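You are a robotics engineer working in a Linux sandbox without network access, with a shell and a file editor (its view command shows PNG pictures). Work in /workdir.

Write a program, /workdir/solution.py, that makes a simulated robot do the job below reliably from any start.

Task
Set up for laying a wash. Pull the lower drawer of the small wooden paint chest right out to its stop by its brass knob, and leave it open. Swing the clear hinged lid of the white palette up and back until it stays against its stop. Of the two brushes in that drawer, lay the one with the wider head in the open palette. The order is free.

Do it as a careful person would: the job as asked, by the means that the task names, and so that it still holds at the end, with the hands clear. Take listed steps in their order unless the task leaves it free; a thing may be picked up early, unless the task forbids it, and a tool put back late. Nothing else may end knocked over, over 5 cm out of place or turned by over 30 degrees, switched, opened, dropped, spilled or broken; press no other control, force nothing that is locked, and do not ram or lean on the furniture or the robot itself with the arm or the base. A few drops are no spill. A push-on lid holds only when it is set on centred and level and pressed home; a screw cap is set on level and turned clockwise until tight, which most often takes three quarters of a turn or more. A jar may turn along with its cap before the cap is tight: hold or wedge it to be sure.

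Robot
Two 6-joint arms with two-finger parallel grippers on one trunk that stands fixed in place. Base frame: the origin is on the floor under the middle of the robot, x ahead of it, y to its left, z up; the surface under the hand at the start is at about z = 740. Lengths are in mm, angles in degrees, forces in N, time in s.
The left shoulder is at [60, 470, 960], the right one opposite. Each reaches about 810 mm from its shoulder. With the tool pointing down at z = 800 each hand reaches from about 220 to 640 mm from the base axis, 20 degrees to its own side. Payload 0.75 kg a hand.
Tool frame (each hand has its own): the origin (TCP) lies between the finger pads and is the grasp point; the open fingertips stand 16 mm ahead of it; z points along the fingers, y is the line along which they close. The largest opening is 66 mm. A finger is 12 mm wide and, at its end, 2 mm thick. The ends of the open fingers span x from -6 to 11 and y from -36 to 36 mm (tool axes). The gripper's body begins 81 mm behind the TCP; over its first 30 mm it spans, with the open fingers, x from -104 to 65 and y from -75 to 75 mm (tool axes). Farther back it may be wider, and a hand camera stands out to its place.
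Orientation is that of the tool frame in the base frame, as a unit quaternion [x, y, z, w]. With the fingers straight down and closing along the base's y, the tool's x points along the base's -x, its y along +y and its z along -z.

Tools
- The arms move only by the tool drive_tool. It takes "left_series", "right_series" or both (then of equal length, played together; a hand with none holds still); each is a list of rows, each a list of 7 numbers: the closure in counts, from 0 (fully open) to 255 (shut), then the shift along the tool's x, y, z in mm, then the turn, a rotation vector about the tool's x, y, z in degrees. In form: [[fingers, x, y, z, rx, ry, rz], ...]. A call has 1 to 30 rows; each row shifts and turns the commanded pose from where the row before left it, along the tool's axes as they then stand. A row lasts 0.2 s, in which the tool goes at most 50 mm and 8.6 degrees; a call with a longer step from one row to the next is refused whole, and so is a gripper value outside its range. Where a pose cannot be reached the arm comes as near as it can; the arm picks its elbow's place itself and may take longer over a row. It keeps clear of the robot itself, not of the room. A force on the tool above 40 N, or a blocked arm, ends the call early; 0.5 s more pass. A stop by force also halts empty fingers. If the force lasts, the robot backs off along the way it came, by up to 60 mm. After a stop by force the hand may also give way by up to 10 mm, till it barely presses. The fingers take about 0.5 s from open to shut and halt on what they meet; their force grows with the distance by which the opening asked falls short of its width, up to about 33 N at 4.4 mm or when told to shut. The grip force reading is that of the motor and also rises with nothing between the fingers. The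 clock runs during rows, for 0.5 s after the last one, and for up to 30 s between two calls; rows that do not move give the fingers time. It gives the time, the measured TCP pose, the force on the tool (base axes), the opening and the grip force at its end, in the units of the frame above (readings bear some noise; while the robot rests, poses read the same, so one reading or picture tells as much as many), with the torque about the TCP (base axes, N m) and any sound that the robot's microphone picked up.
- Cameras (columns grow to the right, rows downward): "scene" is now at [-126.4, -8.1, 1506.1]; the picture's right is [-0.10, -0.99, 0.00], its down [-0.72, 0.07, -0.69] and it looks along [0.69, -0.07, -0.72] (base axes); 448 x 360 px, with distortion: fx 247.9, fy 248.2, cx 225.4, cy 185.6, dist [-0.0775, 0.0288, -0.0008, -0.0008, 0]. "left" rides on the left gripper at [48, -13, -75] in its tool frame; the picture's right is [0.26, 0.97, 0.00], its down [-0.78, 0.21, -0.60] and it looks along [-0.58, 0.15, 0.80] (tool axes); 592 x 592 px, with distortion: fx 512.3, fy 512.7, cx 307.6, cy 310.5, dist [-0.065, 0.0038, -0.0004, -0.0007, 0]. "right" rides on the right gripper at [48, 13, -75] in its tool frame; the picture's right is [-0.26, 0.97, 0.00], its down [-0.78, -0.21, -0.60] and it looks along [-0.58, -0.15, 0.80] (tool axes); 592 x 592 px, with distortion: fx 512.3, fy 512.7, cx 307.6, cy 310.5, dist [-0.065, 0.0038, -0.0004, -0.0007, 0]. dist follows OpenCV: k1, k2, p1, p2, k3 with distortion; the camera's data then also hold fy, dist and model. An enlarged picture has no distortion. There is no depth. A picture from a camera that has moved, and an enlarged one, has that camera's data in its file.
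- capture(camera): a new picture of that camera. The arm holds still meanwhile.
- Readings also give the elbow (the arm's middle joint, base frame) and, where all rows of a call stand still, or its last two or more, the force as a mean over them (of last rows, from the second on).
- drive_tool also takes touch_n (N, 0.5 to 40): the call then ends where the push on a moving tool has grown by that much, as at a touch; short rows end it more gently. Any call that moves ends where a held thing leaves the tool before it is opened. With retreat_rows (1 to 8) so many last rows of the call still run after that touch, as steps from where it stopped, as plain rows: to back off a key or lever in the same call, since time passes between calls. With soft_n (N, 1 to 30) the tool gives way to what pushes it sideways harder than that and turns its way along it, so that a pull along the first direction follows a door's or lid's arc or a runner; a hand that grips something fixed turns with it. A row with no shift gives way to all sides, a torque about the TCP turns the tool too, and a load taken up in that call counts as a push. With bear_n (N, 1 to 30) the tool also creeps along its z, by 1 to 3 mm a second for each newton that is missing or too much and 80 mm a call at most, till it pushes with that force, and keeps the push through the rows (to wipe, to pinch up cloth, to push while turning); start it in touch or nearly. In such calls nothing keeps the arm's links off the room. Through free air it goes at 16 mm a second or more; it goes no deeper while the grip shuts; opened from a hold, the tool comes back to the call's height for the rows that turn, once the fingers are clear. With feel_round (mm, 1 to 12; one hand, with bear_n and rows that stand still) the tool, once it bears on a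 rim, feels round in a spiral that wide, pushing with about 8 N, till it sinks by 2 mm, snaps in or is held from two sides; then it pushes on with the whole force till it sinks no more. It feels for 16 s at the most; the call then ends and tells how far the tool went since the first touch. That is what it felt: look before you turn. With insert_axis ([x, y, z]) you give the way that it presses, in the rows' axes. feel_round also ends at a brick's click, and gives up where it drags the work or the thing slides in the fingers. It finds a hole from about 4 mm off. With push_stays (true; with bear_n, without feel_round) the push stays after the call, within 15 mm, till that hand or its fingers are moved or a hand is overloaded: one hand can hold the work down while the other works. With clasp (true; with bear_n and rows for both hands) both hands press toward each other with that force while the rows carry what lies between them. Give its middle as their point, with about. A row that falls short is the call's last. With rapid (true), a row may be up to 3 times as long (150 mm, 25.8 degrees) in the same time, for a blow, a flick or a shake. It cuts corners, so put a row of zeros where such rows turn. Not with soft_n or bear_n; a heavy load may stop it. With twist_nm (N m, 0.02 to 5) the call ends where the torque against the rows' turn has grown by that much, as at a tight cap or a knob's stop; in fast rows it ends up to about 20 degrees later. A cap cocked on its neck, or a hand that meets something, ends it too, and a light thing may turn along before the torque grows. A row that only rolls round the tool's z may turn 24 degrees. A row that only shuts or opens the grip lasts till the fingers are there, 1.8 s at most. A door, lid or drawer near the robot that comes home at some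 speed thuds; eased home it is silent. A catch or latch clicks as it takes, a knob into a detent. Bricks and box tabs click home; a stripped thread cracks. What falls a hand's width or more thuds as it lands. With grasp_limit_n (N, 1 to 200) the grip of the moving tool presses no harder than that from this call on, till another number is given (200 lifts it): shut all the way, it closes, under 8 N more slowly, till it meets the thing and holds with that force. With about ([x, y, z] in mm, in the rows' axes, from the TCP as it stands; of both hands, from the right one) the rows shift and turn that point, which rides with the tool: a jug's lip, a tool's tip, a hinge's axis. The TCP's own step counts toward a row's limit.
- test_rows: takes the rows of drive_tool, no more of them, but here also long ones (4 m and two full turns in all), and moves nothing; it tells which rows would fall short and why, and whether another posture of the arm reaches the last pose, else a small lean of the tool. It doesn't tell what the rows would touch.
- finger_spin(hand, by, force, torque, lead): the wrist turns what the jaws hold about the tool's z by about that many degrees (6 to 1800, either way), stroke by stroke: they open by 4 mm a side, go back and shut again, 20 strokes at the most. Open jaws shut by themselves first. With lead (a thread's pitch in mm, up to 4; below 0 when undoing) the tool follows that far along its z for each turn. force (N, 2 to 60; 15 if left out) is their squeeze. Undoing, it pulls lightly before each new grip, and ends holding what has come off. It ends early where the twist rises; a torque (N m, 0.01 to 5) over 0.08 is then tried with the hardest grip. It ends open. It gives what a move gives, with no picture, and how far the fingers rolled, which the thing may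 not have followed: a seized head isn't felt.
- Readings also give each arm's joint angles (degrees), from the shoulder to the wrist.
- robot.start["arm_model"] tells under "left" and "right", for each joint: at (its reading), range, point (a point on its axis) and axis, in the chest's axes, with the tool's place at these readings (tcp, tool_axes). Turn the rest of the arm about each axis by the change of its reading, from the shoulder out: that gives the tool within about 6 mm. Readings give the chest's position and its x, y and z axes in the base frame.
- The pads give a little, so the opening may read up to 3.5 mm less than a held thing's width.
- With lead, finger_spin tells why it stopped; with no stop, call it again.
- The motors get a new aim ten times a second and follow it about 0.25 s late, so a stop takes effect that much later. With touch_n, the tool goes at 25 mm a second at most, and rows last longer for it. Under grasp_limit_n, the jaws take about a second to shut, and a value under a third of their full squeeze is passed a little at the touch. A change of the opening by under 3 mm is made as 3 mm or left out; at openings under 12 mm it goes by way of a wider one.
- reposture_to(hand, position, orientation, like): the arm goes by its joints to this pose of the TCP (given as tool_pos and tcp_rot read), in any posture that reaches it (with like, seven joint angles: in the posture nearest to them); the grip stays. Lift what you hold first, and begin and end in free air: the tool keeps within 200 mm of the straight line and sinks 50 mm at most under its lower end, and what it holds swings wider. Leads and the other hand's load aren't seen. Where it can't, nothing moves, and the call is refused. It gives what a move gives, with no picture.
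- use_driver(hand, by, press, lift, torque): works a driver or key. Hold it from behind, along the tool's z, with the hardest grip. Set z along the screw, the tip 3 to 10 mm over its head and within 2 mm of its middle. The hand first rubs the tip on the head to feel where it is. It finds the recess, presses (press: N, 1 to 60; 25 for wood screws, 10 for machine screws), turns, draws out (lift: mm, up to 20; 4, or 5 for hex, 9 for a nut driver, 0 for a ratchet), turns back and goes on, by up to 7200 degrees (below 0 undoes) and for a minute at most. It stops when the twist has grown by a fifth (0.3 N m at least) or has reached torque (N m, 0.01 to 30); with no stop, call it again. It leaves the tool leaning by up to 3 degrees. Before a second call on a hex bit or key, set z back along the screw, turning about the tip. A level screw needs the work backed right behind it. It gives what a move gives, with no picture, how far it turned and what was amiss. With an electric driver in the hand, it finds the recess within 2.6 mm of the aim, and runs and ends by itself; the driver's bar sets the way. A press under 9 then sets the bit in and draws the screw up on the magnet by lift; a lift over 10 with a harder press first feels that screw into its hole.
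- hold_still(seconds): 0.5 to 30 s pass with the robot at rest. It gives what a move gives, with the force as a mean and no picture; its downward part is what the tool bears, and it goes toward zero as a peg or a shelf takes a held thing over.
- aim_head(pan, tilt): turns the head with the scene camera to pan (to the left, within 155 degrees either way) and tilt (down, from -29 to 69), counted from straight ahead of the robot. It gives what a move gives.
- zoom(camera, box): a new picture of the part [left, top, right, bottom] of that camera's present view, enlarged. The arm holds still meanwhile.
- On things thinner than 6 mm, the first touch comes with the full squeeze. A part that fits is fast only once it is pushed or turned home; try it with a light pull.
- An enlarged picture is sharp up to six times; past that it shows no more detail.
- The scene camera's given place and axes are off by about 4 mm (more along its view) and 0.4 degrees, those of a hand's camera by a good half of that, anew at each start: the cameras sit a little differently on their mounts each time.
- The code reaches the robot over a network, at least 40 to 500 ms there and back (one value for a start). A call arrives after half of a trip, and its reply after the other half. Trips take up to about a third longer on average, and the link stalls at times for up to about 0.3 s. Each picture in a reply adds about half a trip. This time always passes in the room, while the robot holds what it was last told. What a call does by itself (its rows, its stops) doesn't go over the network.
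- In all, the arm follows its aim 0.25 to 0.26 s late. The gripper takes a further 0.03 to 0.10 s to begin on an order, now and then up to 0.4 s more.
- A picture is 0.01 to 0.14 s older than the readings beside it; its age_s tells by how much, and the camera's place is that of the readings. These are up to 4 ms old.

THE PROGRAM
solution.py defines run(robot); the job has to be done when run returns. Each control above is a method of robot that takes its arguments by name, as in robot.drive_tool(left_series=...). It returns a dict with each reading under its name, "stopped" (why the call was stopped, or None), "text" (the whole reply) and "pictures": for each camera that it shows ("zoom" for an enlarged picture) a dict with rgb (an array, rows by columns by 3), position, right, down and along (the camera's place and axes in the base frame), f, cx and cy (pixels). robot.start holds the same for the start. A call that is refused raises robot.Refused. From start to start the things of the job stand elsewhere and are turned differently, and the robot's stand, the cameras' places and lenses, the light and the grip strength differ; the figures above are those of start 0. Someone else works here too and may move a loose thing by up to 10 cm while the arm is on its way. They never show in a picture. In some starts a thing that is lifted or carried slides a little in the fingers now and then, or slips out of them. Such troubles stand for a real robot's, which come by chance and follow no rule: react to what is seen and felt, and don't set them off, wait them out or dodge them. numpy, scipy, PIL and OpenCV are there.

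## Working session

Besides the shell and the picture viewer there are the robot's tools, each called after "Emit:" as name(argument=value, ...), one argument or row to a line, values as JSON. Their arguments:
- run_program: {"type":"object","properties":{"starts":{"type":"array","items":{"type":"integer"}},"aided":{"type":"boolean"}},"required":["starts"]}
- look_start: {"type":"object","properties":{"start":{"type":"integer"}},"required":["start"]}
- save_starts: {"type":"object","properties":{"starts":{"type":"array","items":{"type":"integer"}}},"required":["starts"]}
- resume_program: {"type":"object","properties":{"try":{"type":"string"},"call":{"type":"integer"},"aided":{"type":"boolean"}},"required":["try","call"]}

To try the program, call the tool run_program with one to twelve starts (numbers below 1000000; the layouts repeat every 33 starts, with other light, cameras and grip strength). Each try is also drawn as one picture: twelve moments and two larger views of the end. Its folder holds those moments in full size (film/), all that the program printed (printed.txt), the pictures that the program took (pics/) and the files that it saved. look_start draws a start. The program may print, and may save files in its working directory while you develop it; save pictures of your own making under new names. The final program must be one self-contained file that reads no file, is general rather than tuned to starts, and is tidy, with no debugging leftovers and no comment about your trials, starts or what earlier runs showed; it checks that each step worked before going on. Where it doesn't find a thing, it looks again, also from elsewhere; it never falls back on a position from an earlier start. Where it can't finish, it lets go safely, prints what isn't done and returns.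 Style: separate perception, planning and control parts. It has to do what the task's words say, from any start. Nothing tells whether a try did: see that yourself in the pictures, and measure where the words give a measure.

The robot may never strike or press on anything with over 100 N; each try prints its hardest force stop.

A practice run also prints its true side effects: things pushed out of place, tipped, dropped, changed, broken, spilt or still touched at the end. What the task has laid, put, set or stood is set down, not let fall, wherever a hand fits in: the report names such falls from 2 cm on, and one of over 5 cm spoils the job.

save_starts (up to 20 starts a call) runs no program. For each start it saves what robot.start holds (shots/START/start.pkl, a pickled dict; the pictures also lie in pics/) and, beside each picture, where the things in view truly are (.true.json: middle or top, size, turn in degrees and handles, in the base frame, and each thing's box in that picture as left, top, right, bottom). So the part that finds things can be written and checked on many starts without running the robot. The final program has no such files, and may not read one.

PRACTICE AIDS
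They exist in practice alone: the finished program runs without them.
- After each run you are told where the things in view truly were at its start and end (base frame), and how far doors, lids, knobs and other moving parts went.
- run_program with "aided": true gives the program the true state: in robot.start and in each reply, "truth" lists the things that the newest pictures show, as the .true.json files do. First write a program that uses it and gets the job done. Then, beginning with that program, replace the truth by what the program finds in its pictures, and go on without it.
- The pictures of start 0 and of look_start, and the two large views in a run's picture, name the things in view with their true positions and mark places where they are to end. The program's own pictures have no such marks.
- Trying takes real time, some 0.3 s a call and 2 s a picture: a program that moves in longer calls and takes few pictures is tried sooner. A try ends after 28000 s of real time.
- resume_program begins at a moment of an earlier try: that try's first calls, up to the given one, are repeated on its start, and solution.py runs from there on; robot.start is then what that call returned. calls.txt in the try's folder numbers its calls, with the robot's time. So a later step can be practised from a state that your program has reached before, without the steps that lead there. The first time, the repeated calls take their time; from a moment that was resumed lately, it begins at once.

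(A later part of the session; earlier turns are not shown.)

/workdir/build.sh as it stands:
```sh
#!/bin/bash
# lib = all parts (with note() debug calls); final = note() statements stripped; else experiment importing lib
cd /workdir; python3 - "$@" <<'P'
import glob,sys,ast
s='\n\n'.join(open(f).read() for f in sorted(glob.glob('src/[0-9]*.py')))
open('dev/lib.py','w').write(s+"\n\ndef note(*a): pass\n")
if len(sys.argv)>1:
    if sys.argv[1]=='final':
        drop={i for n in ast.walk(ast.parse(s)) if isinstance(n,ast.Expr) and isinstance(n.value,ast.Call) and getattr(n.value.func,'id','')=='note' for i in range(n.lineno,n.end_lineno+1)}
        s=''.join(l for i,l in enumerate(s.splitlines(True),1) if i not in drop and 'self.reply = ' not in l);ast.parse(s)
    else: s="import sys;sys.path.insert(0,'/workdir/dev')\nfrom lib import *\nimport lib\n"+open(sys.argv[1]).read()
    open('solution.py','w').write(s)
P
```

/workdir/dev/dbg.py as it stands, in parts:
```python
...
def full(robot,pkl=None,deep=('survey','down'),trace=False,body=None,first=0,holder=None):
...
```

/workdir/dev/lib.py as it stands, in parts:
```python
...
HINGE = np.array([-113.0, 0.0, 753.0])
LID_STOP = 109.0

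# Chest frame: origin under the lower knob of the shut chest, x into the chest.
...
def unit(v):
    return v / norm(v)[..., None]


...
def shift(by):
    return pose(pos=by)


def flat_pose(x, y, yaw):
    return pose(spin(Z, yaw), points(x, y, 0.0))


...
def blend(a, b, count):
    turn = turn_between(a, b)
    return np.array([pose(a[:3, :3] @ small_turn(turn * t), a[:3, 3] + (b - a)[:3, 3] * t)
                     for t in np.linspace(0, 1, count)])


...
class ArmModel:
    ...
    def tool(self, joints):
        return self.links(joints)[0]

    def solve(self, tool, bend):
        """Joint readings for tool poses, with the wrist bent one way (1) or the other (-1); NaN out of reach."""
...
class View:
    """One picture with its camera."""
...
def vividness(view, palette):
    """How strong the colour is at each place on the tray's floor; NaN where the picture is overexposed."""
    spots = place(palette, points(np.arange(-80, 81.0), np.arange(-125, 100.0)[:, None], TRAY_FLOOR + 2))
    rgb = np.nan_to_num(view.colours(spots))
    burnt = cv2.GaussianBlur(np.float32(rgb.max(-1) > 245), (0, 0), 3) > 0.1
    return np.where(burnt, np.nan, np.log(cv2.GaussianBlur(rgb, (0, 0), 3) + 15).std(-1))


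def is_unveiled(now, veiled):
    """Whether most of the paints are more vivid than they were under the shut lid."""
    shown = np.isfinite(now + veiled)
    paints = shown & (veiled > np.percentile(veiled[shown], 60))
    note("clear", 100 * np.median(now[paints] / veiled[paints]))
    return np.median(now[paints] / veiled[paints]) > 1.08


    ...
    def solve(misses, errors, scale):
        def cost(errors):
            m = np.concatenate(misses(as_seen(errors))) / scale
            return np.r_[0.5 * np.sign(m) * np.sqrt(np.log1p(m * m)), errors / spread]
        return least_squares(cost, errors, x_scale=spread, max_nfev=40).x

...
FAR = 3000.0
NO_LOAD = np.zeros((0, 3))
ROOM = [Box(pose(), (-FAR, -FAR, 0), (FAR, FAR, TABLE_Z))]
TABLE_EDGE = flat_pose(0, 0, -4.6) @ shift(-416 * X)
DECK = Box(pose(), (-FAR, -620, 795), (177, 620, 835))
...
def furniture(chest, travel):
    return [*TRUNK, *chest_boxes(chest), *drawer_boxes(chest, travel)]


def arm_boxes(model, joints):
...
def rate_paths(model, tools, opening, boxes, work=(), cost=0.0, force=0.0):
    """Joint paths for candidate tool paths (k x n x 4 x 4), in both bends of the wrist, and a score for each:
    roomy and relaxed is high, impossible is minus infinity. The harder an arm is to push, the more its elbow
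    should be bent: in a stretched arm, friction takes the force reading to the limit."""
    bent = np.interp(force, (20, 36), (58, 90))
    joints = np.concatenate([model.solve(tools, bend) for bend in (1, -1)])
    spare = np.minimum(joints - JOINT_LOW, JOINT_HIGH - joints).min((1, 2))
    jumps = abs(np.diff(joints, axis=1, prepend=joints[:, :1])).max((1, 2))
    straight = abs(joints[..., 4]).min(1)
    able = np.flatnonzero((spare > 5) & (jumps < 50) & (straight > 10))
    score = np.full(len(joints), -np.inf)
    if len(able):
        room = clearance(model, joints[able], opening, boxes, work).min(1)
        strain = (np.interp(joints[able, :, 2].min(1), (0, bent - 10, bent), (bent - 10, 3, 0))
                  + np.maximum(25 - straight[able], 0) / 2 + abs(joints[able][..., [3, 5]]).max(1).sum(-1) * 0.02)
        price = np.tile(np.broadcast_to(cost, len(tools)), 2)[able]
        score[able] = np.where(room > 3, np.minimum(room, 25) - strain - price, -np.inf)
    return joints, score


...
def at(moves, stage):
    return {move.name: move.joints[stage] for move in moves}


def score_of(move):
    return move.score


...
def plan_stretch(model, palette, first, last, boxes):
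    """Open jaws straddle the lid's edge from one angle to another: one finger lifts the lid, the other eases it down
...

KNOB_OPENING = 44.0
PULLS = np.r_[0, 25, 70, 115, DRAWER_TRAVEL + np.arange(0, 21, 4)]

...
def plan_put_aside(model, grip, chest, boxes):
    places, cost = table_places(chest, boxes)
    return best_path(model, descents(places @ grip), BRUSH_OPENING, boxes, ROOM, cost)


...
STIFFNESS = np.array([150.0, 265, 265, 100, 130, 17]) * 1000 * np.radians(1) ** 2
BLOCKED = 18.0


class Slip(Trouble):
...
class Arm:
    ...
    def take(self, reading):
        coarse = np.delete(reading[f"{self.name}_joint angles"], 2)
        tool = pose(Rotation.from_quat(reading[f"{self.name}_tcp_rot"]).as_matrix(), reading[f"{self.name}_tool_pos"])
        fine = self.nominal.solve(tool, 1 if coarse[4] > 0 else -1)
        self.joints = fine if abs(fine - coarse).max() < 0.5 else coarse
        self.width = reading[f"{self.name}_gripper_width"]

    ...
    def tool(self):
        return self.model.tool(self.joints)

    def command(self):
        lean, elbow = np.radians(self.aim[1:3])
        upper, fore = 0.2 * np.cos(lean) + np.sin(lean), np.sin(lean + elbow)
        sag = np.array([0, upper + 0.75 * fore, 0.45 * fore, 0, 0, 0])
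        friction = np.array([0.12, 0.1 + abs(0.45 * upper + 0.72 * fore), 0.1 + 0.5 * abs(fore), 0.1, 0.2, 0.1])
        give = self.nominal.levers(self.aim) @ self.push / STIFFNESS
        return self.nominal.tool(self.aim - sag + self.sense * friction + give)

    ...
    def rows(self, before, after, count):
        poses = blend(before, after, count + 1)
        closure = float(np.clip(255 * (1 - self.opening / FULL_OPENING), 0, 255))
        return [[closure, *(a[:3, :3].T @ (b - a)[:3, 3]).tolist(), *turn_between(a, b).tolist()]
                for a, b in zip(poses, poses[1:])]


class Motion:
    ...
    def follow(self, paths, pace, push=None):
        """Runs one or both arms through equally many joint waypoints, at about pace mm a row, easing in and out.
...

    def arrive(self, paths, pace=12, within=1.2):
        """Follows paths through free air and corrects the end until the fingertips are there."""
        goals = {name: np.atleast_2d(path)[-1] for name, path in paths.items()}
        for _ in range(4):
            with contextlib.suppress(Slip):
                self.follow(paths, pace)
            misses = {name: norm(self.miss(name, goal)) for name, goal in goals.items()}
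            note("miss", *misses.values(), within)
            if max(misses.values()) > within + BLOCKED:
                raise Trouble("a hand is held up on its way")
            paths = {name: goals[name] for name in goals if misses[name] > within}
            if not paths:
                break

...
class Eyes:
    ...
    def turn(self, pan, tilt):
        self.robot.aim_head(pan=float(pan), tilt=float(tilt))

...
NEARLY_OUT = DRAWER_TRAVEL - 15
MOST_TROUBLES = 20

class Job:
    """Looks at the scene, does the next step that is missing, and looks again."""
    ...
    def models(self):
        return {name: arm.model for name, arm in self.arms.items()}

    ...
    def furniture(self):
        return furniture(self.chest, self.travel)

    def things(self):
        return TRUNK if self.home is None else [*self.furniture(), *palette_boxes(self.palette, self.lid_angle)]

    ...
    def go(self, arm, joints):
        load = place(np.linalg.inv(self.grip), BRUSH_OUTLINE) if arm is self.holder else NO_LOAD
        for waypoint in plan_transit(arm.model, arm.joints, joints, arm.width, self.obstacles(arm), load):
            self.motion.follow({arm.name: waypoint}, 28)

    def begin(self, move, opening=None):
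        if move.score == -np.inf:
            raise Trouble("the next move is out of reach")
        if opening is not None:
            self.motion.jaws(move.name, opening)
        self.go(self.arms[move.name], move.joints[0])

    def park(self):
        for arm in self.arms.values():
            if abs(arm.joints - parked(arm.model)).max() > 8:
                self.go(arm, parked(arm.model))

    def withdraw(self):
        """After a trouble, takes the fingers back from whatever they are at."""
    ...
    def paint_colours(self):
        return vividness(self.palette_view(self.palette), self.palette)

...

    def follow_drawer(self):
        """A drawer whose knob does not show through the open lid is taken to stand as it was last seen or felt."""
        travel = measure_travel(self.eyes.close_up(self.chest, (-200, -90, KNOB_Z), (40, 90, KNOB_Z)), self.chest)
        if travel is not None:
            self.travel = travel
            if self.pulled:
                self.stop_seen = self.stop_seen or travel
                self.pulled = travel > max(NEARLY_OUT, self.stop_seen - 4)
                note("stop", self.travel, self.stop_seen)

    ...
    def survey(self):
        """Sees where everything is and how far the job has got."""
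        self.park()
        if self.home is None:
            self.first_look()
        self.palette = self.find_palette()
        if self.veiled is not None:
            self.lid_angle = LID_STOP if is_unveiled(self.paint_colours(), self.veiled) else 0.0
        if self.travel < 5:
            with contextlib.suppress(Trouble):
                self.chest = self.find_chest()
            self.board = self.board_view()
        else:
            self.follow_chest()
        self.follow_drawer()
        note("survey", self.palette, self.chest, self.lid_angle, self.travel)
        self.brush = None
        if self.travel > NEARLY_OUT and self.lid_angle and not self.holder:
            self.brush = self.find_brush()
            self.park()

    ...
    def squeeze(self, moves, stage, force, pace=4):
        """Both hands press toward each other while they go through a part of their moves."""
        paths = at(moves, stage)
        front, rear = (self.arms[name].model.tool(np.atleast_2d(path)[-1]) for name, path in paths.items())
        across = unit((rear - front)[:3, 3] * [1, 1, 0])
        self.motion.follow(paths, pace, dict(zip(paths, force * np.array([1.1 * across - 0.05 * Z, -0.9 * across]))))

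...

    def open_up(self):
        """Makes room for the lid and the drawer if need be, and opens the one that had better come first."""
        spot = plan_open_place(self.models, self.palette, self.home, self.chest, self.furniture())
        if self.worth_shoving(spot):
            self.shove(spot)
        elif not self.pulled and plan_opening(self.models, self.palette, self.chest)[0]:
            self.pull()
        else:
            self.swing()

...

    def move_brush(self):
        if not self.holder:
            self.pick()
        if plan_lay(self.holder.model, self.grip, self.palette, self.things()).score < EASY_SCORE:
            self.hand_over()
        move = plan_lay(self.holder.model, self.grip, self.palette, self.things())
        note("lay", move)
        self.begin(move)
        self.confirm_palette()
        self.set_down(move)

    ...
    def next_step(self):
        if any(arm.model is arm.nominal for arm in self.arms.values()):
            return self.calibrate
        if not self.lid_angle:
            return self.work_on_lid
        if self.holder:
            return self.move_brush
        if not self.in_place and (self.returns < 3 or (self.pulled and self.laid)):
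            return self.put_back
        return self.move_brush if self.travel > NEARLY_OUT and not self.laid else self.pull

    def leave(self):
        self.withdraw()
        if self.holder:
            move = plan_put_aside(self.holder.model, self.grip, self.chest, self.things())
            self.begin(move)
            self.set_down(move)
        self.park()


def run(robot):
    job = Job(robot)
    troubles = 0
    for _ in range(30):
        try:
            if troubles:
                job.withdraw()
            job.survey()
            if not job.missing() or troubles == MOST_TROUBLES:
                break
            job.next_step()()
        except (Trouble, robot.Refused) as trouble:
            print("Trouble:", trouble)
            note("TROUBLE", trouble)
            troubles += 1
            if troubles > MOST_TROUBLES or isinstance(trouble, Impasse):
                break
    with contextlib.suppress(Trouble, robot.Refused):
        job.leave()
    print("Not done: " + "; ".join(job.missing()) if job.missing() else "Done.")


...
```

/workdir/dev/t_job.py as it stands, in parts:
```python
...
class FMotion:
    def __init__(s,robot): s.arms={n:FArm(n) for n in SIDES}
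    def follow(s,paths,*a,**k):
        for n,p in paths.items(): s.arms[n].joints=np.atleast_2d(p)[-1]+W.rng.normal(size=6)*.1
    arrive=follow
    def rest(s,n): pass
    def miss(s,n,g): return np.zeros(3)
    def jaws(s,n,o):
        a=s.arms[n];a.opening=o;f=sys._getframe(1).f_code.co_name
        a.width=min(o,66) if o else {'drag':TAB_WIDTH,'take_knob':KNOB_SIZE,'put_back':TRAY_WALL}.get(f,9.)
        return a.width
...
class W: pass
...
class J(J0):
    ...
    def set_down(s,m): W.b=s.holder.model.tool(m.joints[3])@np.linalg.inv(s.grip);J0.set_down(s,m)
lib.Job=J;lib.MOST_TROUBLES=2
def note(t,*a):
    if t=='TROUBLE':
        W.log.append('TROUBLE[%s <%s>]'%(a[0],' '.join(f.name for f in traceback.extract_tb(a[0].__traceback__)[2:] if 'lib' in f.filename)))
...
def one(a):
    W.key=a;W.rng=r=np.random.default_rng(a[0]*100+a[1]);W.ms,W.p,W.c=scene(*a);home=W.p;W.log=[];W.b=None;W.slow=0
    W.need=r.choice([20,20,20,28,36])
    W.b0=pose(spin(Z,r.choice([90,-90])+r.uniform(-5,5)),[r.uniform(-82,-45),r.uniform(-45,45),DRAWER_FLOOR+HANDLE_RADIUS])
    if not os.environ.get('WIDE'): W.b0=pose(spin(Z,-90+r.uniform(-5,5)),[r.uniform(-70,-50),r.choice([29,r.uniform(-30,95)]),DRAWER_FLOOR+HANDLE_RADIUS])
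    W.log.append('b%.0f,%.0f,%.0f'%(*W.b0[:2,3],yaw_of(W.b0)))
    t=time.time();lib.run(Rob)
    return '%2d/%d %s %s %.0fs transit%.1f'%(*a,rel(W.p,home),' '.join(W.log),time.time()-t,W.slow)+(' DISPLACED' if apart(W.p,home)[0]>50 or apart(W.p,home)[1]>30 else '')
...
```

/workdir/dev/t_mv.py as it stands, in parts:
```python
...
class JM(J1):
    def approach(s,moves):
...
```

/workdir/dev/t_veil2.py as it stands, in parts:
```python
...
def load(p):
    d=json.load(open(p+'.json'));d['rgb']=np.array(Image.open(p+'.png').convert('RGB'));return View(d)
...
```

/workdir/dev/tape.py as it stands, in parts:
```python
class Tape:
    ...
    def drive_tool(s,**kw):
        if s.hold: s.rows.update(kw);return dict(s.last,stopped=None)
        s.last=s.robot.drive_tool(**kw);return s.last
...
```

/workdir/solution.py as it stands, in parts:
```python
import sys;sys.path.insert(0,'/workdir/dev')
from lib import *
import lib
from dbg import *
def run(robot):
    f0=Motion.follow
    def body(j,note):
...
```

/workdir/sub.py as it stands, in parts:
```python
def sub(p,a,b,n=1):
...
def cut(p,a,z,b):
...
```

View /workdir/runs/100_start275/film.png

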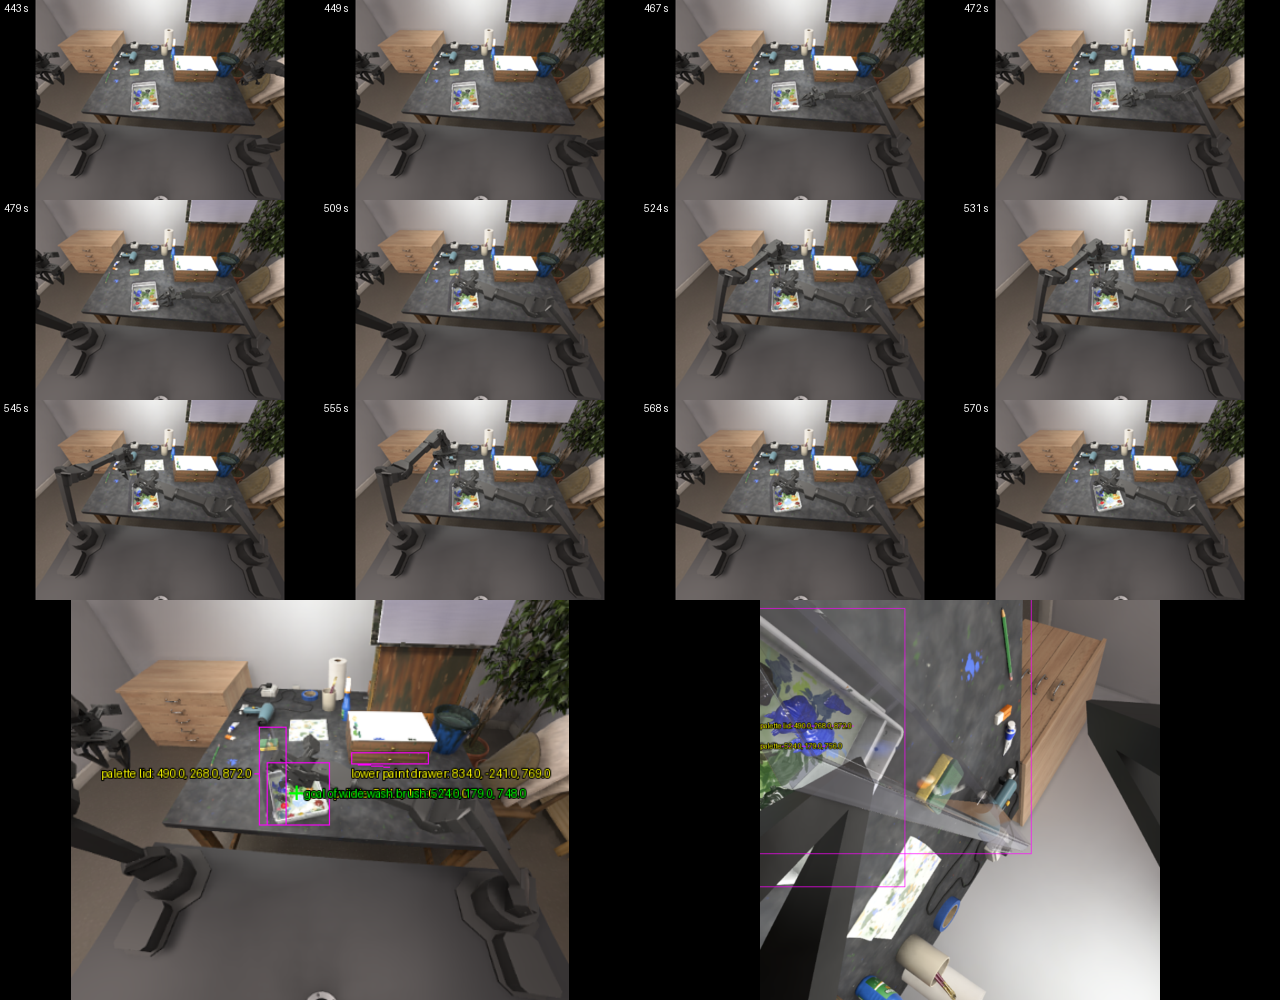

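```bash
cd /workdir
sed -n 1,3p runs/100_start275/calls.txt; tail -n 42 runs/100_start275/calls.txt | tr '\n' ';'; ls runs/100_start275
```

```text
1 4.9 s drive_tool
2 10.6 s drive_tool
3 14.3 s drive_tool
170 482.4 s capture;171 482.6 s zoom;172 487.2 s drive_tool;173 492.3 s drive_tool;174 492.5 s capture;175 492.7 s zoom;176 498.1 s drive_tool;177 503.2 s drive_tool;178 509.1 s drive_tool;179 509.3 s capture;180 509.5 s zoom;181 514.5 s drive_tool;182 520.0 s drive_tool;183 520.2 s capture;184 523.7 s drive_tool;185 523.9 s capture;186 526.2 s drive_tool;187 526.4 s capture;188 528.7 s drive_tool;189 528.9 s capture;190 531.2 s drive_tool;191 531.4 s capture;192 535.2 s drive_tool;193 538.9 s drive_tool;194 543.6 s drive_tool;195 543.7 s capture;196 545.2 s drive_tool;197 545.4 s capture;198 549.0 s drive_tool;199 553.3 s drive_tool;200 553.4 s capture;201 554.9 s drive_tool;202 555.0 s capture;203 556.6 s drive_tool;204 556.7 s capture;205 558.4 s drive_tool;206 558.6 s capture;207 562.8 s drive_tool;208 567.7 s drive_tool;209 567.9 s capture;210 569.2 s drive_tool;211 569.4 s capture;calls.txt
film
film.png
job7.pkl
notes.txt
pics
printed.txt
solution.py
```

```bash
cd /workdir && cat > dev/e_st.py <<'E'
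from dbg import *
def run(robot):
    def body(j,note):
        m=j.motion;a=j.arms['right'];cur=[a.joints.copy()]
        rad=unit(a.tool[:3,3]-a.model.shoulder)
        def cmd(ds,de,n=3):
            q=cur[0]+[0,ds,de,0,-ds-de,0]
            T=blend(a.nominal.tool(cur[0]),a.nominal.tool(q),n+1);cur[0]=q
            r=robot.drive_tool(right_series=[a.rows(p,s,1)[0] for p,s in zip(T,T[1:])]);a.take(r)
            F=np.array(r['right_contact_force']);print(ds,de,'q',np.round(a.joints[1:3]*100).astype(int),'Fr %.0f'%(F@rad),F,r['stopped'] and r['stopped'][:70])
        for _ in range(4): cmd(-.5,0)
        for _ in range(4): cmd(0,.4)
        for _ in range(3): cmd(-.5,.8)
        for _ in range(2): cmd(-1,1.6,3)
        for _ in range(2): cmd(-2,3.2,3)
    full(robot,pkl='100_start275/job7.pkl',body=body)
E
./build.sh dev/e_st.py
```

```text
(no output)
```

Emit:
resume_program(
  try="100_start275",
  call=195,
  aided=true,
)

```text
start 275: the program ran to its end; ended at 564 s after 15 calls; force stops 2, the hardest at 40 N; side effects: palette lid is still touched; lower drawer was not taken as far as it goes; picture: runs/101_start275/film.png
truly, at the start (base frame, mm): lower paint drawer middle [834.0, -241.0, 769.0], slid to 0.0 (shut 0.0, open 155.0); palette lid middle [508.0, 198.0, 784.0], turned to -0.0 degrees (shut 0.0, open 109.0); palette middle [508.0, 201.0, 756.0], turned -87.0 degrees
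truly, at the end (base frame, mm): lower paint drawer middle [834.0, -241.0, 769.0], slid to 0.0 (shut 0.0, open 155.0); palette lid middle [484.0, 289.0, 871.0], turned to 63.2 degrees (shut 0.0, open 109.0); palette middle [507.0, 203.0, 756.0], turned -75.0 degrees; sponge middle [830.0, 370.0, 756.0]
truly, parts that move: lower paint drawer slides from 0 (shut) to 155 (open) mm: 0 at the start, 0 to 0 on the way, 0 at the end; palette lid turns from 0 (shut) to 109 (open) degrees: -0 at the start, -0 to 64.4 on the way, 63.2 at the end; upper paint drawer slides from 0 (shut) to 155 (open) mm: 0 at the start, 0 to 0 on the way, 0 at the end
-0.5 0 q [5347 3750] Fr 1 [-0.4  1.6 -3. ] None
-0.5 0 q [5338 3787] Fr 37 [14.2 34.   0.2] None
-0.5 0 q [5334 3815] Fr 16 [ 6.8 15.1 -5.7] None
-0.5 0 q [5272 3816] Fr 32 [12.  30.3 -2.3] None
0 0.4 q [5267 3821] Fr 33 [13.6 30.2 -0.3] None
0 0.4 q [5263 3824] Fr 35 [12.7 33.   1.3] None
0 0.4 q [5242 3921] Fr -19 [ -6.1 -18.   -4.4] stopped in row 3 (right hand): the force on the tool passed its limit 
0 0.4 q [5245 3911] Fr 0 [-0.4  0.2  1.2] None
-0.5 0.8 q [5249 3952] Fr 24 [ 8.7 22.5  4.8] None
-0.5 0.8 q [5235 4051] Fr 29 [10.8 26.8  2.2] None
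-0.5 0.8 q [5231 4164] Fr 36 [13.8 33.8  2.1] None
-1 1.6 q [5224 4230] Fr -15 [ -5.3 -14.   -3.1] stopped in row 3 (right hand): the force on the tool passed its limit 
-1 1.6 q [5233 4242] Fr 26 [10.8 23.9  3.4] None
-2 3.2 q [5069 4643] Fr 39 [15.5 36.2 -0.1] None
-2 3.2 q [4884 4981] Fr 37 [13.1 35.1 -0.4] None
```

```bash
cd /workdir && cat > dev/e_st.py <<'E'
from dbg import *
def run(robot):
    def body(j,note):
        m=j.motion;a=j.arms['right']
        rad=unit(a.tool[:3,3]-a.model.shoulder)
        goal=a.model.solve(a.tool@shift(-70*Z),np.sign(a.joints[4]));print(a.joints,goal)
        way=np.linspace(a.joints,goal,int(abs(goal-a.joints)[2]/3)+2)[1:]
        for w in way:
            up=a.joints+(w-a.joints)*[1,1,0,1,1,1]-[0,.2,.2,0,0,0]
            for q in (up,w):
                s=''
                try: m.follow({'right':q},5)
                except Trouble as x: s=str(x)[:30]
                F=np.array(m.reply['right_contact_force']);print(np.round(a.joints[1:3]*100).astype(int),np.round(q[1:3]*100).astype(int),'Fr %.0f'%(F@rad),F,a.tool[:3,3],s)
    full(robot,pkl='100_start275/job7.pkl',body=body)
E
./build.sh dev/e_st.py
```

```text
(no output)
```

Emit:
resume_program(
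  try="100_start275",
  call=195,
  aided=true,
)

```text
start 275: the program ran to its end; ended at 600 s after 18 calls; force stops 1, the hardest at 40 N; side effects: lower drawer was not taken as far as it goes; picture: runs/102_start275/film.png
truly, at the start (base frame, mm): lower paint drawer middle [834.0, -241.0, 769.0], slid to 0.0 (shut 0.0, open 155.0); palette lid middle [508.0, 198.0, 784.0], turned to -0.0 degrees (shut 0.0, open 109.0); palette middle [508.0, 201.0, 756.0], turned -87.0 degrees
truly, at the end (base frame, mm): lower paint drawer middle [834.0, -241.0, 769.0], slid to 0.0 (shut 0.0, open 155.0); palette lid middle [489.0, 290.0, 871.0], turned to 64.4 degrees (shut 0.0, open 109.0); palette middle [509.0, 201.0, 756.0], turned -77.0 degrees; sponge middle [830.0, 370.0, 756.0]
truly, parts that move: lower paint drawer slides from 0 (shut) to 155 (open) mm: 0 at the start, 0 to 0 on the way, 0 at the end; palette lid turns from 0 (shut) to 109 (open) degrees: -0 at the start, -0 to 64.4 on the way, 64.4 at the end
[ 66.7  53.5  37.5 -13.1  32.7  79.6] [ 67.4  35.2  64.  -17.9  24.8  85.1]
[5090 3836] [5124 3730] Fr 28 [ 9.1 26.1  3.2] [ 388.1  201.7 1011.8] 
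[5133 4085] [5144 4045] Fr -2 [-1.5 -1.9 -1.5] [384.5 196.8 982.8] 
[4975 3949] [4921 4065] Fr 26 [ 8.6 25.1  3.7] [ 386.6  199.  1016.9] 
[4940 4211] [4941 4340] Fr -26 [ -9.3 -23.7  -5.5] [ 385.1  194.9 1000.8] stopped in row 6 (right hand):
[4648 4140] [4718 4191] Fr 19 [ 5.4 18.   1.9] [ 382.5  195.9 1047.9] 
[4727 4635] [4738 4634] Fr 9 [3.9 7.8 0.1] [382.  186.1 994.9] 
[4529 4573] [4515 4615] Fr 7 [ 2.5  6.3 -1.5] [ 378.5  189.6 1028.8] 
[4522 4969] [4535 4929] Fr -21 [ -7.  -19.3  -7. ] [377.5 181.4 997.7] 
[4316 4954] [4312 4949] Fr 23 [ 9.2 21.4  3.8] [ 375.   183.  1027.9] 
[4314 5262] [4332 5224] Fr 7 [2.5 6.3 0. ] [ 373.5  175.2 1001.4] 
[4125 5201] [4109 5242] Fr 25 [ 8.7 23.9  4.4] [ 372.7  177.3 1033.7] 
[4126 5546] [4129 5519] Fr -7 [-2.8 -6.7 -3.6] [ 369.6  169.6 1004.1] 
[3929 5456] [3906 5526] Fr 20 [ 7.1 18.3  3.6] [ 369.7  171.7 1039.4] 
[3914 5897] [3926 5814] Fr -5 [-1.7 -4.8 -5. ] [ 365.5  162.6 1005.7] 
[3705 5813] [3702 5877] Fr 23 [ 7.7 22.1  4.2] [ 364.4  163.9 1039.8] 
[3711 6183] [3722 6109] Fr 2 [ 1.4  2.  -1.9] [ 362.7  155.1 1009.4] 
[3492 6105] [3499 6163] Fr 8 [ 1.9  7.8 -1.1] [ 359.5  158.5 1046. ] 
[3511 6428] [3519 6403] Fr -12 [ -4.5 -10.8  -4.3] [ 359.1  148.7 1015.3]
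```

```bash
cd /workdir; cat sub.py; cd dev && cat t_all.py | head -30; cat > t_sw3.py <<'E'
from dbg import *
d,ms=pickle.load(open('../runs/100_start275/job7.pkl','rb'))
p,c=d['palette'],d['chest'];B=furniture(c,0)
el=lambda m:'%s%.0f(e%.0f)'%(m.name[0],m.score,m.joints[:,2].min())
print([el(plan_stretch(m,p,0,LID_STOP,B)) for m in ms.values()])
for angle in (55,45,35):
    for l,t in itertools.permutations(ms.values()):
        lift=plan_stretch(l,p,0,angle,B)
        if lift.score>-np.inf:
            held=[b for q in lift.joints[-2:] for b in arm_boxes(l,q)]
            print(angle,el(lift),el(plan_stretch(t,p,angle,LID_STOP,[*B,*held])))
print([el(plan_stretch(m,p,55,90,B)) for m in ms.values()])
E
python3 t_sw3.py
```

```text
def sub(p,a,b,n=1):
    p={'G':'src/0_geometry.py','V':'src/1_perception.py','P':'src/2_planning.py','C':'src/3_control.py','J':'src/4_job.py'}.get(p,p)
    s=open(p).read();assert s.count(a)>=1,(p,a);open(p,'w').write(s.replace(a,b) if n==0 else s.replace(a,b,n))
def cut(p,a,z,b):
    p={'G':'src/0_geometry.py','V':'src/1_perception.py','P':'src/2_planning.py','C':'src/3_control.py','J':'src/4_job.py'}.get(p,p)
    s=open(p).read();i=s.index(a);j=s.index(z,i) if z else len(s);open(p,'w').write(s[:i]+b+s[j:])
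G,V,P,C,J=['/workdir/src/'+n for n in ('0_geometry.py','1_perception.py','2_planning.py','3_control.py','4_job.py')]
from lib import *
from layouts import frames
import sys,time,os,pickle
S=pickle.load(open('/workdir/dev/models.pkl','rb'))
F=float(os.environ.get("F",20));K=int(os.environ.get("K",4));K0=int(os.environ.get("K0",0))
sc=lambda mv:' '.join('%s%.0f'%(m.name[0],m.score) for m in mv)
rel=lambda a,b:'(%4.0f %4.0f %3.0f)'%(*(a-b)[:2,3],wrap(yaw_of(a)-yaw_of(b)))
def scene(s,k):
    ms,dp,dy,dc=S[(5*s+k)%len(S)];p,c=frames(s)
    return ms,shift(dp)@p@flat_pose(0,0,dy),shift(dc)@c
def one(a):
    s,k=a;ms,p,c=scene(s,k);B=furniture(c,0);t=time.time()
    o='%2d/%d %4.0f %4.0f %4.0f '%(s,k,*p[:2,3],yaw_of(p))
    try:
        e=plan_open_place(ms,p,p,c,B);o+='end'+rel(e,p)
        y=plan_pry_place(ms,p,e,c,B,F);o+=' pry'+rel(y,p)
        e=plan_open_place(ms,y,p,c,B);o+=' end'+rel(e,p)+' d%.0f room%.0f'%(apart(e,p)[0],room_to_open(e,c))
        o+=' | pry '+sc(plan_pry(ms,y,B,F))+(lambda r:' %s '%('DRAWER1' if r[0] else 'lid1')+sc(r[1]))(plan_opening(ms,e,c))
        for a,b in ((p,y),(y,e)):
            if sum(apart(a,b))>1:o+=' shove '+sc(plan_shove(ms,a,b,B))
    except Trouble as x: o+=' FAIL '+str(x)
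    return o+' %.0fs'%(time.time()-t)
if __name__=='__main__':
    from multiprocessing import Pool
    for r in Pool(2).imap(one,[(s,k) for s in [int(a) for a in sys.argv[1:]] or range(33) for k in range(K0,K0+K)]): print(r,flush=True)
['l-inf(enan)', 'r-inf(enan)']
55 r11(e38) l27(e37)
45 r23(e52) l19(e134)
35 r26(e54) l17(e112)
['l41(e78)', 'r-inf(enan)']
```

```bash
cd /workdir && cat > dev/t_el.py <<'E'
from t_job import *
f0=FMotion.follow
def f1(s,paths,*a,**k):
    for n,p in paths.items():
        p=np.atleast_2d(p);e=p[:,2].min()
        if e<48:
            who=[f.name for f in traceback.extract_stack() if f.filename.endswith('lib.py') and f.name in('shove','pry','swing','pull','pick','hand_over','set_down','calibrate','put_back','nudge','tip_back')][-1:]
            key=(n[0],*who);W.el[key]=min(W.el.get(key,99),e)
    f0(s,paths,*a,**k)
FMotion.follow=FMotion.arrive=FMotion.travel=f1
def two(a):
    W.el={};return one(a)+' '+' '.join('%s:%.0f'%('-'.join(k),v) for k,v in W.el.items())
if __name__=='__main__':
    from multiprocessing import Pool
    K=int(os.environ.get("K",1));K0=int(os.environ.get("K0",0))
    for r in Pool(2).imap(two,[(s,k) for s in [int(a) for a in sys.argv[1:]] or [i for i in range(33) if i not in(6,8)] for k in range(K0,K0+K)]): print(r,flush=True)
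E
./build.sh; cd dev; time python3 t_el.py | tee /tmp/el_old.txt
```

```text
 0/0 ( -36   11 -15) b-52,46,-87 shove pry pry pry shove pull swing Done. 13s transit0.2 
 1/0 (  14    8   1) b-58,69,-85 pry pry shove swing pull over Done. 33s transit0.3 r-swing:44
 2/0 (  -4    4  11) b-59,29,-89 shove pry swing pull Done. 8s transit0.1 r:37 r-set_down:37
 3/0 (  -2   -2  -9) b-53,29,-87 shove pry swing pull over Done. 33s transit0.3 r-shove:43 r-swing:48
 4/0 (  27   -0  19) b-67,23,-92 shove pry pry shove swing pull Done. 71s transit0.1 
 5/0 (   6    6 -10) b-54,9,-90 pry pry shove swing pull over Done. 39s transit0.2 l-swing:48
 7/0 (  -3  -36  21) b-68,29,-86 shove pry swing pull over Done. 46s transit0.6 r-hand_over:38
 9/0 ( -28   38  14) b-60,71,-87 pry shove swing pull Done. 9s transit0.3 r:44
10/0 (  -5   22   1) b-66,29,-90 pry shove swing pull Done. 5s transit0.1 r-pick:47
11/0 (  -7    3  11) b-59,29,-93 shove pry swing pull over Done. 33s transit0.7 r-shove:47 r-swing:41 l-swing:40 r-pick:45 r-hand_over:44
12/0 (  -4    3   1) b-63,9,-92 pry pry swing pull over Done. 28s transit0.3 
13/0 (   9   25 -19) b-60,94,-89 pry shove swing pull over Done. 26s transit0.4 
14/0 (  14   -8  -0) b-56,29,-93 pry shove swing pull over Done. 21s transit0.2 
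15/0 (   3   -3   3) b-56,29,-92 pry swing pull over Done. 27s transit0.1 
16/0 ( -13   16  -0) b-54,-27,-91 pry shove swing pull Done. 11s transit0.3 
17/0 (  31    0  24) b-53,-17,-95 shove pry swing pull Done. 26s transit0.1 r-swing:42
18/0 (  -8   -7  -2) b-53,29,-93 pry pry pry swing pull over Done. 22s transit0.2 
19/0 (  -8   22  -1) b-53,29,-93 pry shove pry swing pull Done. 8s transit0.3 
20/0 (   4    9  21) b-65,90,-89 shove pry shove swing pull over Done. 34s transit0.1 r-pick:43 r-hand_over:40
21/0 (  -2    5 -12) b-63,29,-95 shove pry pry pry shove swing pull Done. 15s transit0.1 
22/0 ( -13   39  22) b-66,29,-91 pry shove swing pull Done. 8s transit0.1 
23/0 (   1   35 -25) b-62,29,-92 shove pry swing pull Done. 7s transit0.1 
24/0 (  10   12 -12) b-58,24,-86 shove pry pry swing pull over Done. 39s transit0.3 r-swing:47
25/0 ( -38    1 -26) b-61,29,-88 pry shove swing pull Done. 6s transit0.1 
26/0 ( -25   10 -14) b-69,29,-91 shove pry swing pull Done. 13s transit0.6 
27/0 (  -2    1   1) b-64,79,-94 pry swing pull over Done. 28s transit0.3 
28/0 (   1   -7  24) b-52,29,-94 shove pry swing pull over Done. 30s transit0.2 
29/0 (   5   10  -2) b-63,29,-93 pry swing pull over Done. 27s transit0.1 l-swing:34
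30/0 (   8    7  13) b-67,29,-92 shove pry pry shove swing pull Done. 11s transit0.1 
31/0 (  -5  -11   2) b-69,29,-89 pry pry swing pull over Done. 18s transit0.3 r-pick:42
32/0 (  -1   10  19) b-59,29,-85 shove pry pry shove swing pull over Done. 36s transit0.2 l-swing:48
real	6m18.250s
user	11m44.996s
sys	0m7.121s
```

```bash
cd /workdir && python3 - <<'E'
from sub import *
sub(P,'''NO_LOAD = np.zeros((0, 3))
''','''NO_LOAD = np.zeros((0, 3))
STRETCHED = 56.0
''')
sub(P,'''        strain = (np.interp(joints[able, :, 2].min(1), (0, bent - 10, bent), (bent - 10, 3, 0))
                  + np.maximum(25 - straight[able], 0) / 2''','''        elbow = joints[able, :, 2].min(1)
        strain = (np.interp(elbow, (0, bent - 10, bent), (bent - 10, 3, 0)) + 1.5 * np.maximum(46 - elbow, 0)
                  + np.maximum(25 - straight[able], 0) / 2''')
sub(P,'''STRETCHED = 56.0
''','')
sub(P,'''KNOB_OPENING = 44.0
''','''def plan_tip_back(models, palette, boxes):
    """The jaws go in under a lid that stands about upright, and the back of a finger pushes it over."""
    return max((plan_stretch(model, palette, 45, LID_UPRIGHT, boxes) for model in models.values()), key=score_of)


KNOB_OPENING = 44.0
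''')
sub(G,'''LID_STOP = 109.0
''','''LID_UPRIGHT = 88.0
LID_STOP = 109.0
''')
sub(C,'''BLOCKED = 18.0
''','''BLOCKED = 18.0
STRETCHED = 58.0
''')
sub(C,'''    def command(self):''','''    def folds(self, goal):
        """Whether the arm is stretched, and is to bend on its way to a goal."""
        return self.joints[2] < min(STRETCHED, goal[2] - 3)

    def command(self):''')
sub(C,'''    def arrive(self, paths, pace=12, within=1.2):
        """Follows paths through free air and corrects the end until the fingertips are there."""
        goals = {name: np.atleast_2d(path)[-1] for name, path in paths.items()}
        for _ in range(4):
            with contextlib.suppress(Slip):
                self.follow(paths, pace)
''','''    def travel(self, paths, pace):
        """Follows paths through free air. When a stretched arm folds, friction alone can read as an overload,
        and the stop undoes the move that it ends; such an arm goes on by short moves."""
        try:
            self.follow(paths, pace)
        except Overload:
            goals = ends_of(paths)
            if not any(self.arms[name].folds(goal) for name, goal in goals.items()):
                raise
            for (name, goal), _ in itertools.product(goals.items(), range(15)):
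                arm = self.arms[name]
                if arm.folds(goal):
                    with contextlib.suppress(Overload):
                        self.follow({name: arm.joints + (goal - arm.joints) * 3 / (goal - arm.joints)[2]}, pace)
                    note("fold", arm.joints, self.reply["stopped"] is not None)
            self.follow(goals, pace)

    def arrive(self, paths, pace=12, within=1.2):
        """Follows paths through free air and corrects the end until the fingertips are there."""
        goals = ends_of(paths)
        for _ in range(4):
            with contextlib.suppress(Slip):
                self.travel(paths, pace)
''')
sub(P,'''def score_of(move):''','''def ends_of(paths):
    return {name: np.atleast_2d(path)[-1] for name, path in paths.items()}


def score_of(move):''')
sub(J,'''            self.motion.follow({arm.name: waypoint}, 28)''','''            self.motion.travel({arm.name: waypoint}, 28)''')
sub(J,'''(self.arms[name].model.tool(np.atleast_2d(path)[-1]) for name, path in paths.items())''','''(self.arms[name].model.tool(end) for name, end in ends_of(paths).items())''')
sub(J,'''            for _ in range(3):
                with contextlib.suppress(Trouble):
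                    escape''','''            for _ in range(3):
                with contextlib.suppress(Trouble):
                    escape''')
sub(J,'''    def follow_drawer(self):''','''    def follow_lid(self):
        """A lid that is off the paints, but was not taken all the way to its stop, stands about upright."""
        if self.veiled is not None:
            self.lid_angle = max(self.lid_angle, LID_UPRIGHT) if is_unveiled(self.paint_colours(), self.veiled) else 0

    def follow_drawer(self):''')
sub(J,'''        if self.veiled is not None:
            self.lid_angle = LID_STOP if is_unveiled(self.paint_colours(), self.veiled) else 0.0
''','''        self.follow_lid()
''')
sub(J,'''self.travel > NEARLY_OUT and self.lid_angle and not self.holder''','''self.travel > NEARLY_OUT and self.lid_angle == LID_STOP and not self.holder''')
sub(J,'''    def open_up(self):''','''    def tip_back(self):
        move = plan_tip_back(self.models, self.palette, self.furniture())
        note("tip", move)
        self.approach([move])
        self.motion.follow(at([move], slice(2, -1)), 10)
        self.lid_angle = LID_STOP
        self.motion.arrive(at([move], -1), 8, within=10)

    def open_up(self):''')
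sub(J,'''    def move_brush(self):''','''    def put_aside(self):
        move = plan_put_aside(self.holder.model, self.grip, self.chest, self.things())
        self.begin(move)
        self.set_down(move)

    def move_brush(self):''')
sub(J,'''        if not self.lid_angle:
            return self.work_on_lid
        if self.holder:
            return self.move_brush
''','''        if self.holder:
            return self.move_brush if self.lid_angle == LID_STOP else self.put_aside
        if self.lid_angle < LID_STOP:
            return self.tip_back if self.lid_angle else self.work_on_lid
''')
sub(J,'''            move = plan_put_aside(self.holder.model, self.grip, self.chest, self.things())
            self.begin(move)
            self.set_down(move)
        self.park()''','''            self.put_aside()
        self.park()''')
sub(J,'''            job.next_step()()
''','''            job.next_step()()
            troubles = 0
''')
sub(J,'MOST_TROUBLES = 20','TROUBLES_IN_A_ROW = 8')
sub(J,'MOST_TROUBLES','TROUBLES_IN_A_ROW',0)
E
sed -i 's/MOST_TROUBLES/TROUBLES_IN_A_ROW/' dev/t_job.py dev/t_mv.py; sed -i 's/^    arrive=follow/    arrive=travel=follow/' dev/t_job.py
cat > dev/e_tip.py <<'E'
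from dbg import *
def run(robot):
    init=Job.__init__
    def body(j,note):
        j.palette=flat_pose(518,205,-78);j.paints=j.paints
        import json
        from PIL import Image
        d=json.load(open('/workdir/runs/097_start275/pics/186_zoom.json'));d['rgb']=np.array(Image.open('/workdir/runs/097_start275/pics/186_zoom.png').convert('RGB'))
        j.veiled=vividness(View(d),j.palette);j.lid_angle=55
        for _ in range(int(N)):
            try: j.survey();s=j.next_step();note('step',s.__name__);s()
            except Trouble as x: note('TROUBLE',x);j.withdraw()
        j.survey()
    full(robot,pkl='100_start275/job7.pkl',body=body)
N=1
E
./build.sh dev/e_tip.py; cat runs/097_start275/pics/186_zoom.json
```

```text
{"position": [-131.3, 6.6, 1498.6], "right": [0.0863, -0.9963, 0.0], "down": [-0.7842, -0.0679, -0.6167], "along": [0.6144, 0.0532, -0.7872], "f": 1170.7, "cx": 391.3, "cy": 245.7, "age_s": 0.046}
```

Emit:
resume_program(
  try="097_start275",
  call=196,
  aided=true,
)

```text
start 275: the program ran to its end; ended at 666 s after 34 calls; force stops 8, the hardest at 40 N; side effects: lower drawer was not taken as far as it goes; picture: runs/103_start275/film.png
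truly, at the start (base frame, mm): lower paint drawer middle [834.0, -241.0, 769.0], slid to 0.0 (shut 0.0, open 155.0); palette lid middle [508.0, 198.0, 784.0], turned to -0.0 degrees (shut 0.0, open 109.0); palette middle [508.0, 201.0, 756.0], turned -87.0 degrees
truly, at the end (base frame, mm): lower paint drawer middle [834.0, -241.0, 769.0], slid to 0.0 (shut 0.0, open 155.0); palette lid middle [460.0, 346.0, 853.0], turned to 109.0 degrees (shut 0.0, open 109.0); palette middle [524.0, 177.0, 756.0], turned -69.0 degrees
truly, parts that move: lower paint drawer slides from 0 (shut) to 155 (open) mm: 0 at the start, 0 to 0 on the way, 0 at the end; palette lid turns from 0 (shut) to 109 (open) degrees: -0 at the start, -0 to 109 on the way, 109 at the end; upper paint drawer slides from 0 (shut) to 155 (open) mm: 0 at the start, 0 to 0 on the way, 0 at the end
```

```bash
cd /workdir && cut -c1-200 runs/103_start275/notes.txt
```

```text
share 0.95 <533 178 y-69.1> <533 178 y-69.0> 
clear 123.2 
travel 0.22 0.06 
survey <533 178 y-69.0> <735 -250 y4.7> 88.0 -1.0 #7 T[523 176 756 y-69.0 t0 lid 71.2 dr 0.0]
step tip_back 
tip l39 
confirm 0.73 0.64 0.87 
tilt 0.42 
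confirm 0.74 0.65 1.3 
confirm level 0.27 
share 0.95 <533 179 y-69.3> <534 179 y-69.2> 
clear 127.3 
travel 0.23 0.05 
survey <534 179 y-69.2> <737 -251 y4.7> 109.0 0.00 #32 T[524 177 756 y-69.0 t0 lid 109.0 dr 0.0]
```

```bash
cd /workdir; cat > dev/e_st.py <<'E'
from dbg import *
def run(robot):
    def body(j,note):
        m=j.motion;a=j.arms['right']
        goal=a.model.solve(a.tool@shift(-70*Z),np.sign(a.joints[4]));print(a.joints,goal)
        m.arrive({'right':goal},8,within=10);print(a.joints)
    full(robot,pkl='100_start275/job7.pkl',body=body)
E
./build.sh dev/e_st.py
```

```text
(no output)
```

Emit:
resume_program(
  try="100_start275",
  call=195,
  aided=true,
)

```text
start 275: the program ran to its end; ended at 577 s after 15 calls; force stops 8, the hardest at 40 N; side effects: palette lid is still touched; lower drawer was not taken as far as it goes; picture: runs/104_start275/film.png
truly, at the start (base frame, mm): lower paint drawer middle [834.0, -241.0, 769.0], slid to 0.0 (shut 0.0, open 155.0); palette lid middle [508.0, 198.0, 784.0], turned to -0.0 degrees (shut 0.0, open 109.0); palette middle [508.0, 201.0, 756.0], turned -87.0 degrees
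truly, at the end (base frame, mm): lower paint drawer middle [834.0, -241.0, 769.0], slid to 0.0 (shut 0.0, open 155.0); palette lid middle [489.0, 290.0, 871.0], turned to 64.3 degrees (shut 0.0, open 109.0); palette middle [509.0, 201.0, 756.0], turned -77.0 degrees; sponge middle [830.0, 370.0, 756.0]
truly, parts that move: lower paint drawer slides from 0 (shut) to 155 (open) mm: 0 at the start, 0 to 0 on the way, 0 at the end; palette lid turns from 0 (shut) to 109 (open) degrees: -0 at the start, -0 to 64.4 on the way, 64.3 at the end
[ 66.7  53.5  37.5 -13.1  32.7  79.6] [ 67.4  35.2  64.  -17.9  24.8  85.1]
[ 67.6  35.3  63.8 -17.7  24.8  84.8]
```

```bash
cd /workdir && cut -c1-200 $(ls -d runs/1*_start275 | tail -1)/notes.txt
```

```text
fold [66.7 52.2 39.0 -13.9 32.1 80.2] True 
fold [66.7 51.4 39.5 -14.2 32.1 80.4] True 
fold [66.8 50.4 39.8 -14.6 32.0 80.9] True 
fold [66.8 49.2 40.3 -14.9 31.9 81.5] True 
fold [66.8 47.8 41.6 -15.2 31.7 81.7] True 
fold [66.8 46.8 41.9 -15.0 31.3 81.6] True 
fold [66.8 46.0 42.3 -15.4 31.0 82.1] True 
fold [66.8 44.4 44.6 -15.2 30.3 82.0] False 
fold [67.0 42.7 47.8 -16.1 29.6 83.0] False 
fold [67.1 41.4 51.3 -16.5 27.9 83.4] False 
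fold [67.2 40.0 53.8 -16.8 27.8 83.6] False 
fold [67.2 38.7 56.7 -16.2 26.6 83.2] False 
fold [67.3 37.3 59.8 -17.9 26.2 85.0] False 
```

```bash
cd /workdir && python3 - <<'E'
from sub import *
cut(C,'''    def travel(self, paths, pace):''','''    def arrive(''','''    def fold(self, arm, goal, pace):
        """Draws a stretched arm in by short moves of its shoulder and its elbow in turn."""
        for _ in range(15):
            if arm.folds(goal):
                lowered = arm.joints + (goal - arm.joints) * 2.5 / (goal - arm.joints)[2]
                for joints in (lowered - [0, 0.2, 2.7, 0, 0, 0], lowered):
                    with contextlib.suppress(Overload):
                        self.follow({arm.name: joints}, pace)
                    note("fold", arm.joints, arm.tool[:3, 3], self.reply["stopped"] is not None)

    def travel(self, paths, pace):
        """Follows paths through free air. Where a stretched arm's shoulder and elbow turn against each other,
        their friction alone can read as an overload; such an arm is folded and goes on."""
        try:
            self.follow(paths, pace)
        except Overload:
            goals = ends_of(paths)
            if not any(self.arms[name].folds(goal) for name, goal in goals.items()):
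                raise
            for name, goal in goals.items():
                self.fold(self.arms[name], goal, 5)
            self.follow(goals, pace)

''')
sub(C,'def fold(self, arm, goal, pace):','def fold(self, arm, goal):')
sub(C,'self.follow({arm.name: joints}, pace)','self.follow({arm.name: joints}, 5)')
sub(C,'self.fold(self.arms[name], goal, 5)','self.fold(self.arms[name], goal)')
E
./build.sh dev/e_st.py
```

```text
(no output)
```

Emit:
resume_program(
  try="100_start275",
  call=195,
  aided=true,
)

```text
start 275: the program ran to its end; ended at 592 s after 18 calls; force stops 5, the hardest at 40 N; side effects: palette lid is still touched; lower drawer was not taken as far as it goes; picture: runs/105_start275/film.png
truly, at the start (base frame, mm): lower paint drawer middle [834.0, -241.0, 769.0], slid to 0.0 (shut 0.0, open 155.0); palette lid middle [508.0, 198.0, 784.0], turned to -0.0 degrees (shut 0.0, open 109.0); palette middle [508.0, 201.0, 756.0], turned -87.0 degrees
truly, at the end (base frame, mm): lower paint drawer middle [834.0, -241.0, 769.0], slid to 0.0 (shut 0.0, open 155.0); palette lid middle [489.0, 290.0, 871.0], turned to 64.3 degrees (shut 0.0, open 109.0); palette middle [509.0, 201.0, 756.0], turned -77.0 degrees; sponge middle [830.0, 370.0, 756.0]
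truly, parts that move: lower paint drawer slides from 0 (shut) to 155 (open) mm: 0 at the start, 0 to 0 on the way, 0 at the end; palette lid turns from 0 (shut) to 109 (open) degrees: -0 at the start, -0 to 64.4 on the way, 64.3 at the end
[ 66.7  53.5  37.5 -13.1  32.7  79.6] [ 67.4  35.2  64.  -17.9  24.8  85.1]
[ 67.4  35.6  63.8 -17.6  24.2  84.7]
```

```bash
cd /workdir && cut -c1-200 $(ls -d runs/1*_start275 | tail -1)/notes.txt
```

```text
fold [66.7 51.6 39.2 -13.9 31.3 80.3] [388.4 199.9 993.8] True 
fold [66.7 51.0 40.3 -14.1 31.4 80.5] [387.9 197.2 993.1] True 
fold [66.8 49.9 40.4 -15.1 30.7 81.5] [388.4 197.5 1008.8] True 
fold [66.7 49.5 41.2 -14.5 31.3 81.0] [387.3 194.8 1005.1] True 
fold [66.8 47.5 39.5 -15.4 30.8 82.2] [387.9 195.9 1047.9] False 
fold [66.8 47.2 45.4 -14.8 29.7 81.3] [383.1 189.2 1005.2] False 
fold [67.0 45.7 44.4 -15.2 29.2 81.7] [381.6 191.1 1033.9] False 
fold [66.7 45.6 48.3 -15.0 29.3 81.8] [381.2 182.8 1003.5] False 
fold [66.9 43.5 47.8 -15.9 28.4 82.7] [379.6 184.0 1036.2] False 
fold [66.9 43.8 51.0 -15.2 28.9 82.4] [376.5 177.6 1004.3] False 
fold [66.9 42.2 50.2 -15.6 27.8 82.4] [376.8 179.5 1035.2] False 
fold [67.1 42.0 54.4 -16.2 28.1 83.2] [372.6 170.9 1002.4] False 
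fold [67.0 40.3 53.7 -16.5 27.1 83.6] [373.3 172.4 1031.9] False 
fold [67.3 40.2 57.2 -17.2 27.1 84.1] [368.0 165.9 1005.1] False 
fold [67.3 38.0 56.7 -16.8 26.2 84.0] [367.1 166.7 1039.3] False 
fold [67.4 38.3 60.2 -17.8 26.8 84.8] [363.7 158.3 1005.9] False 
```

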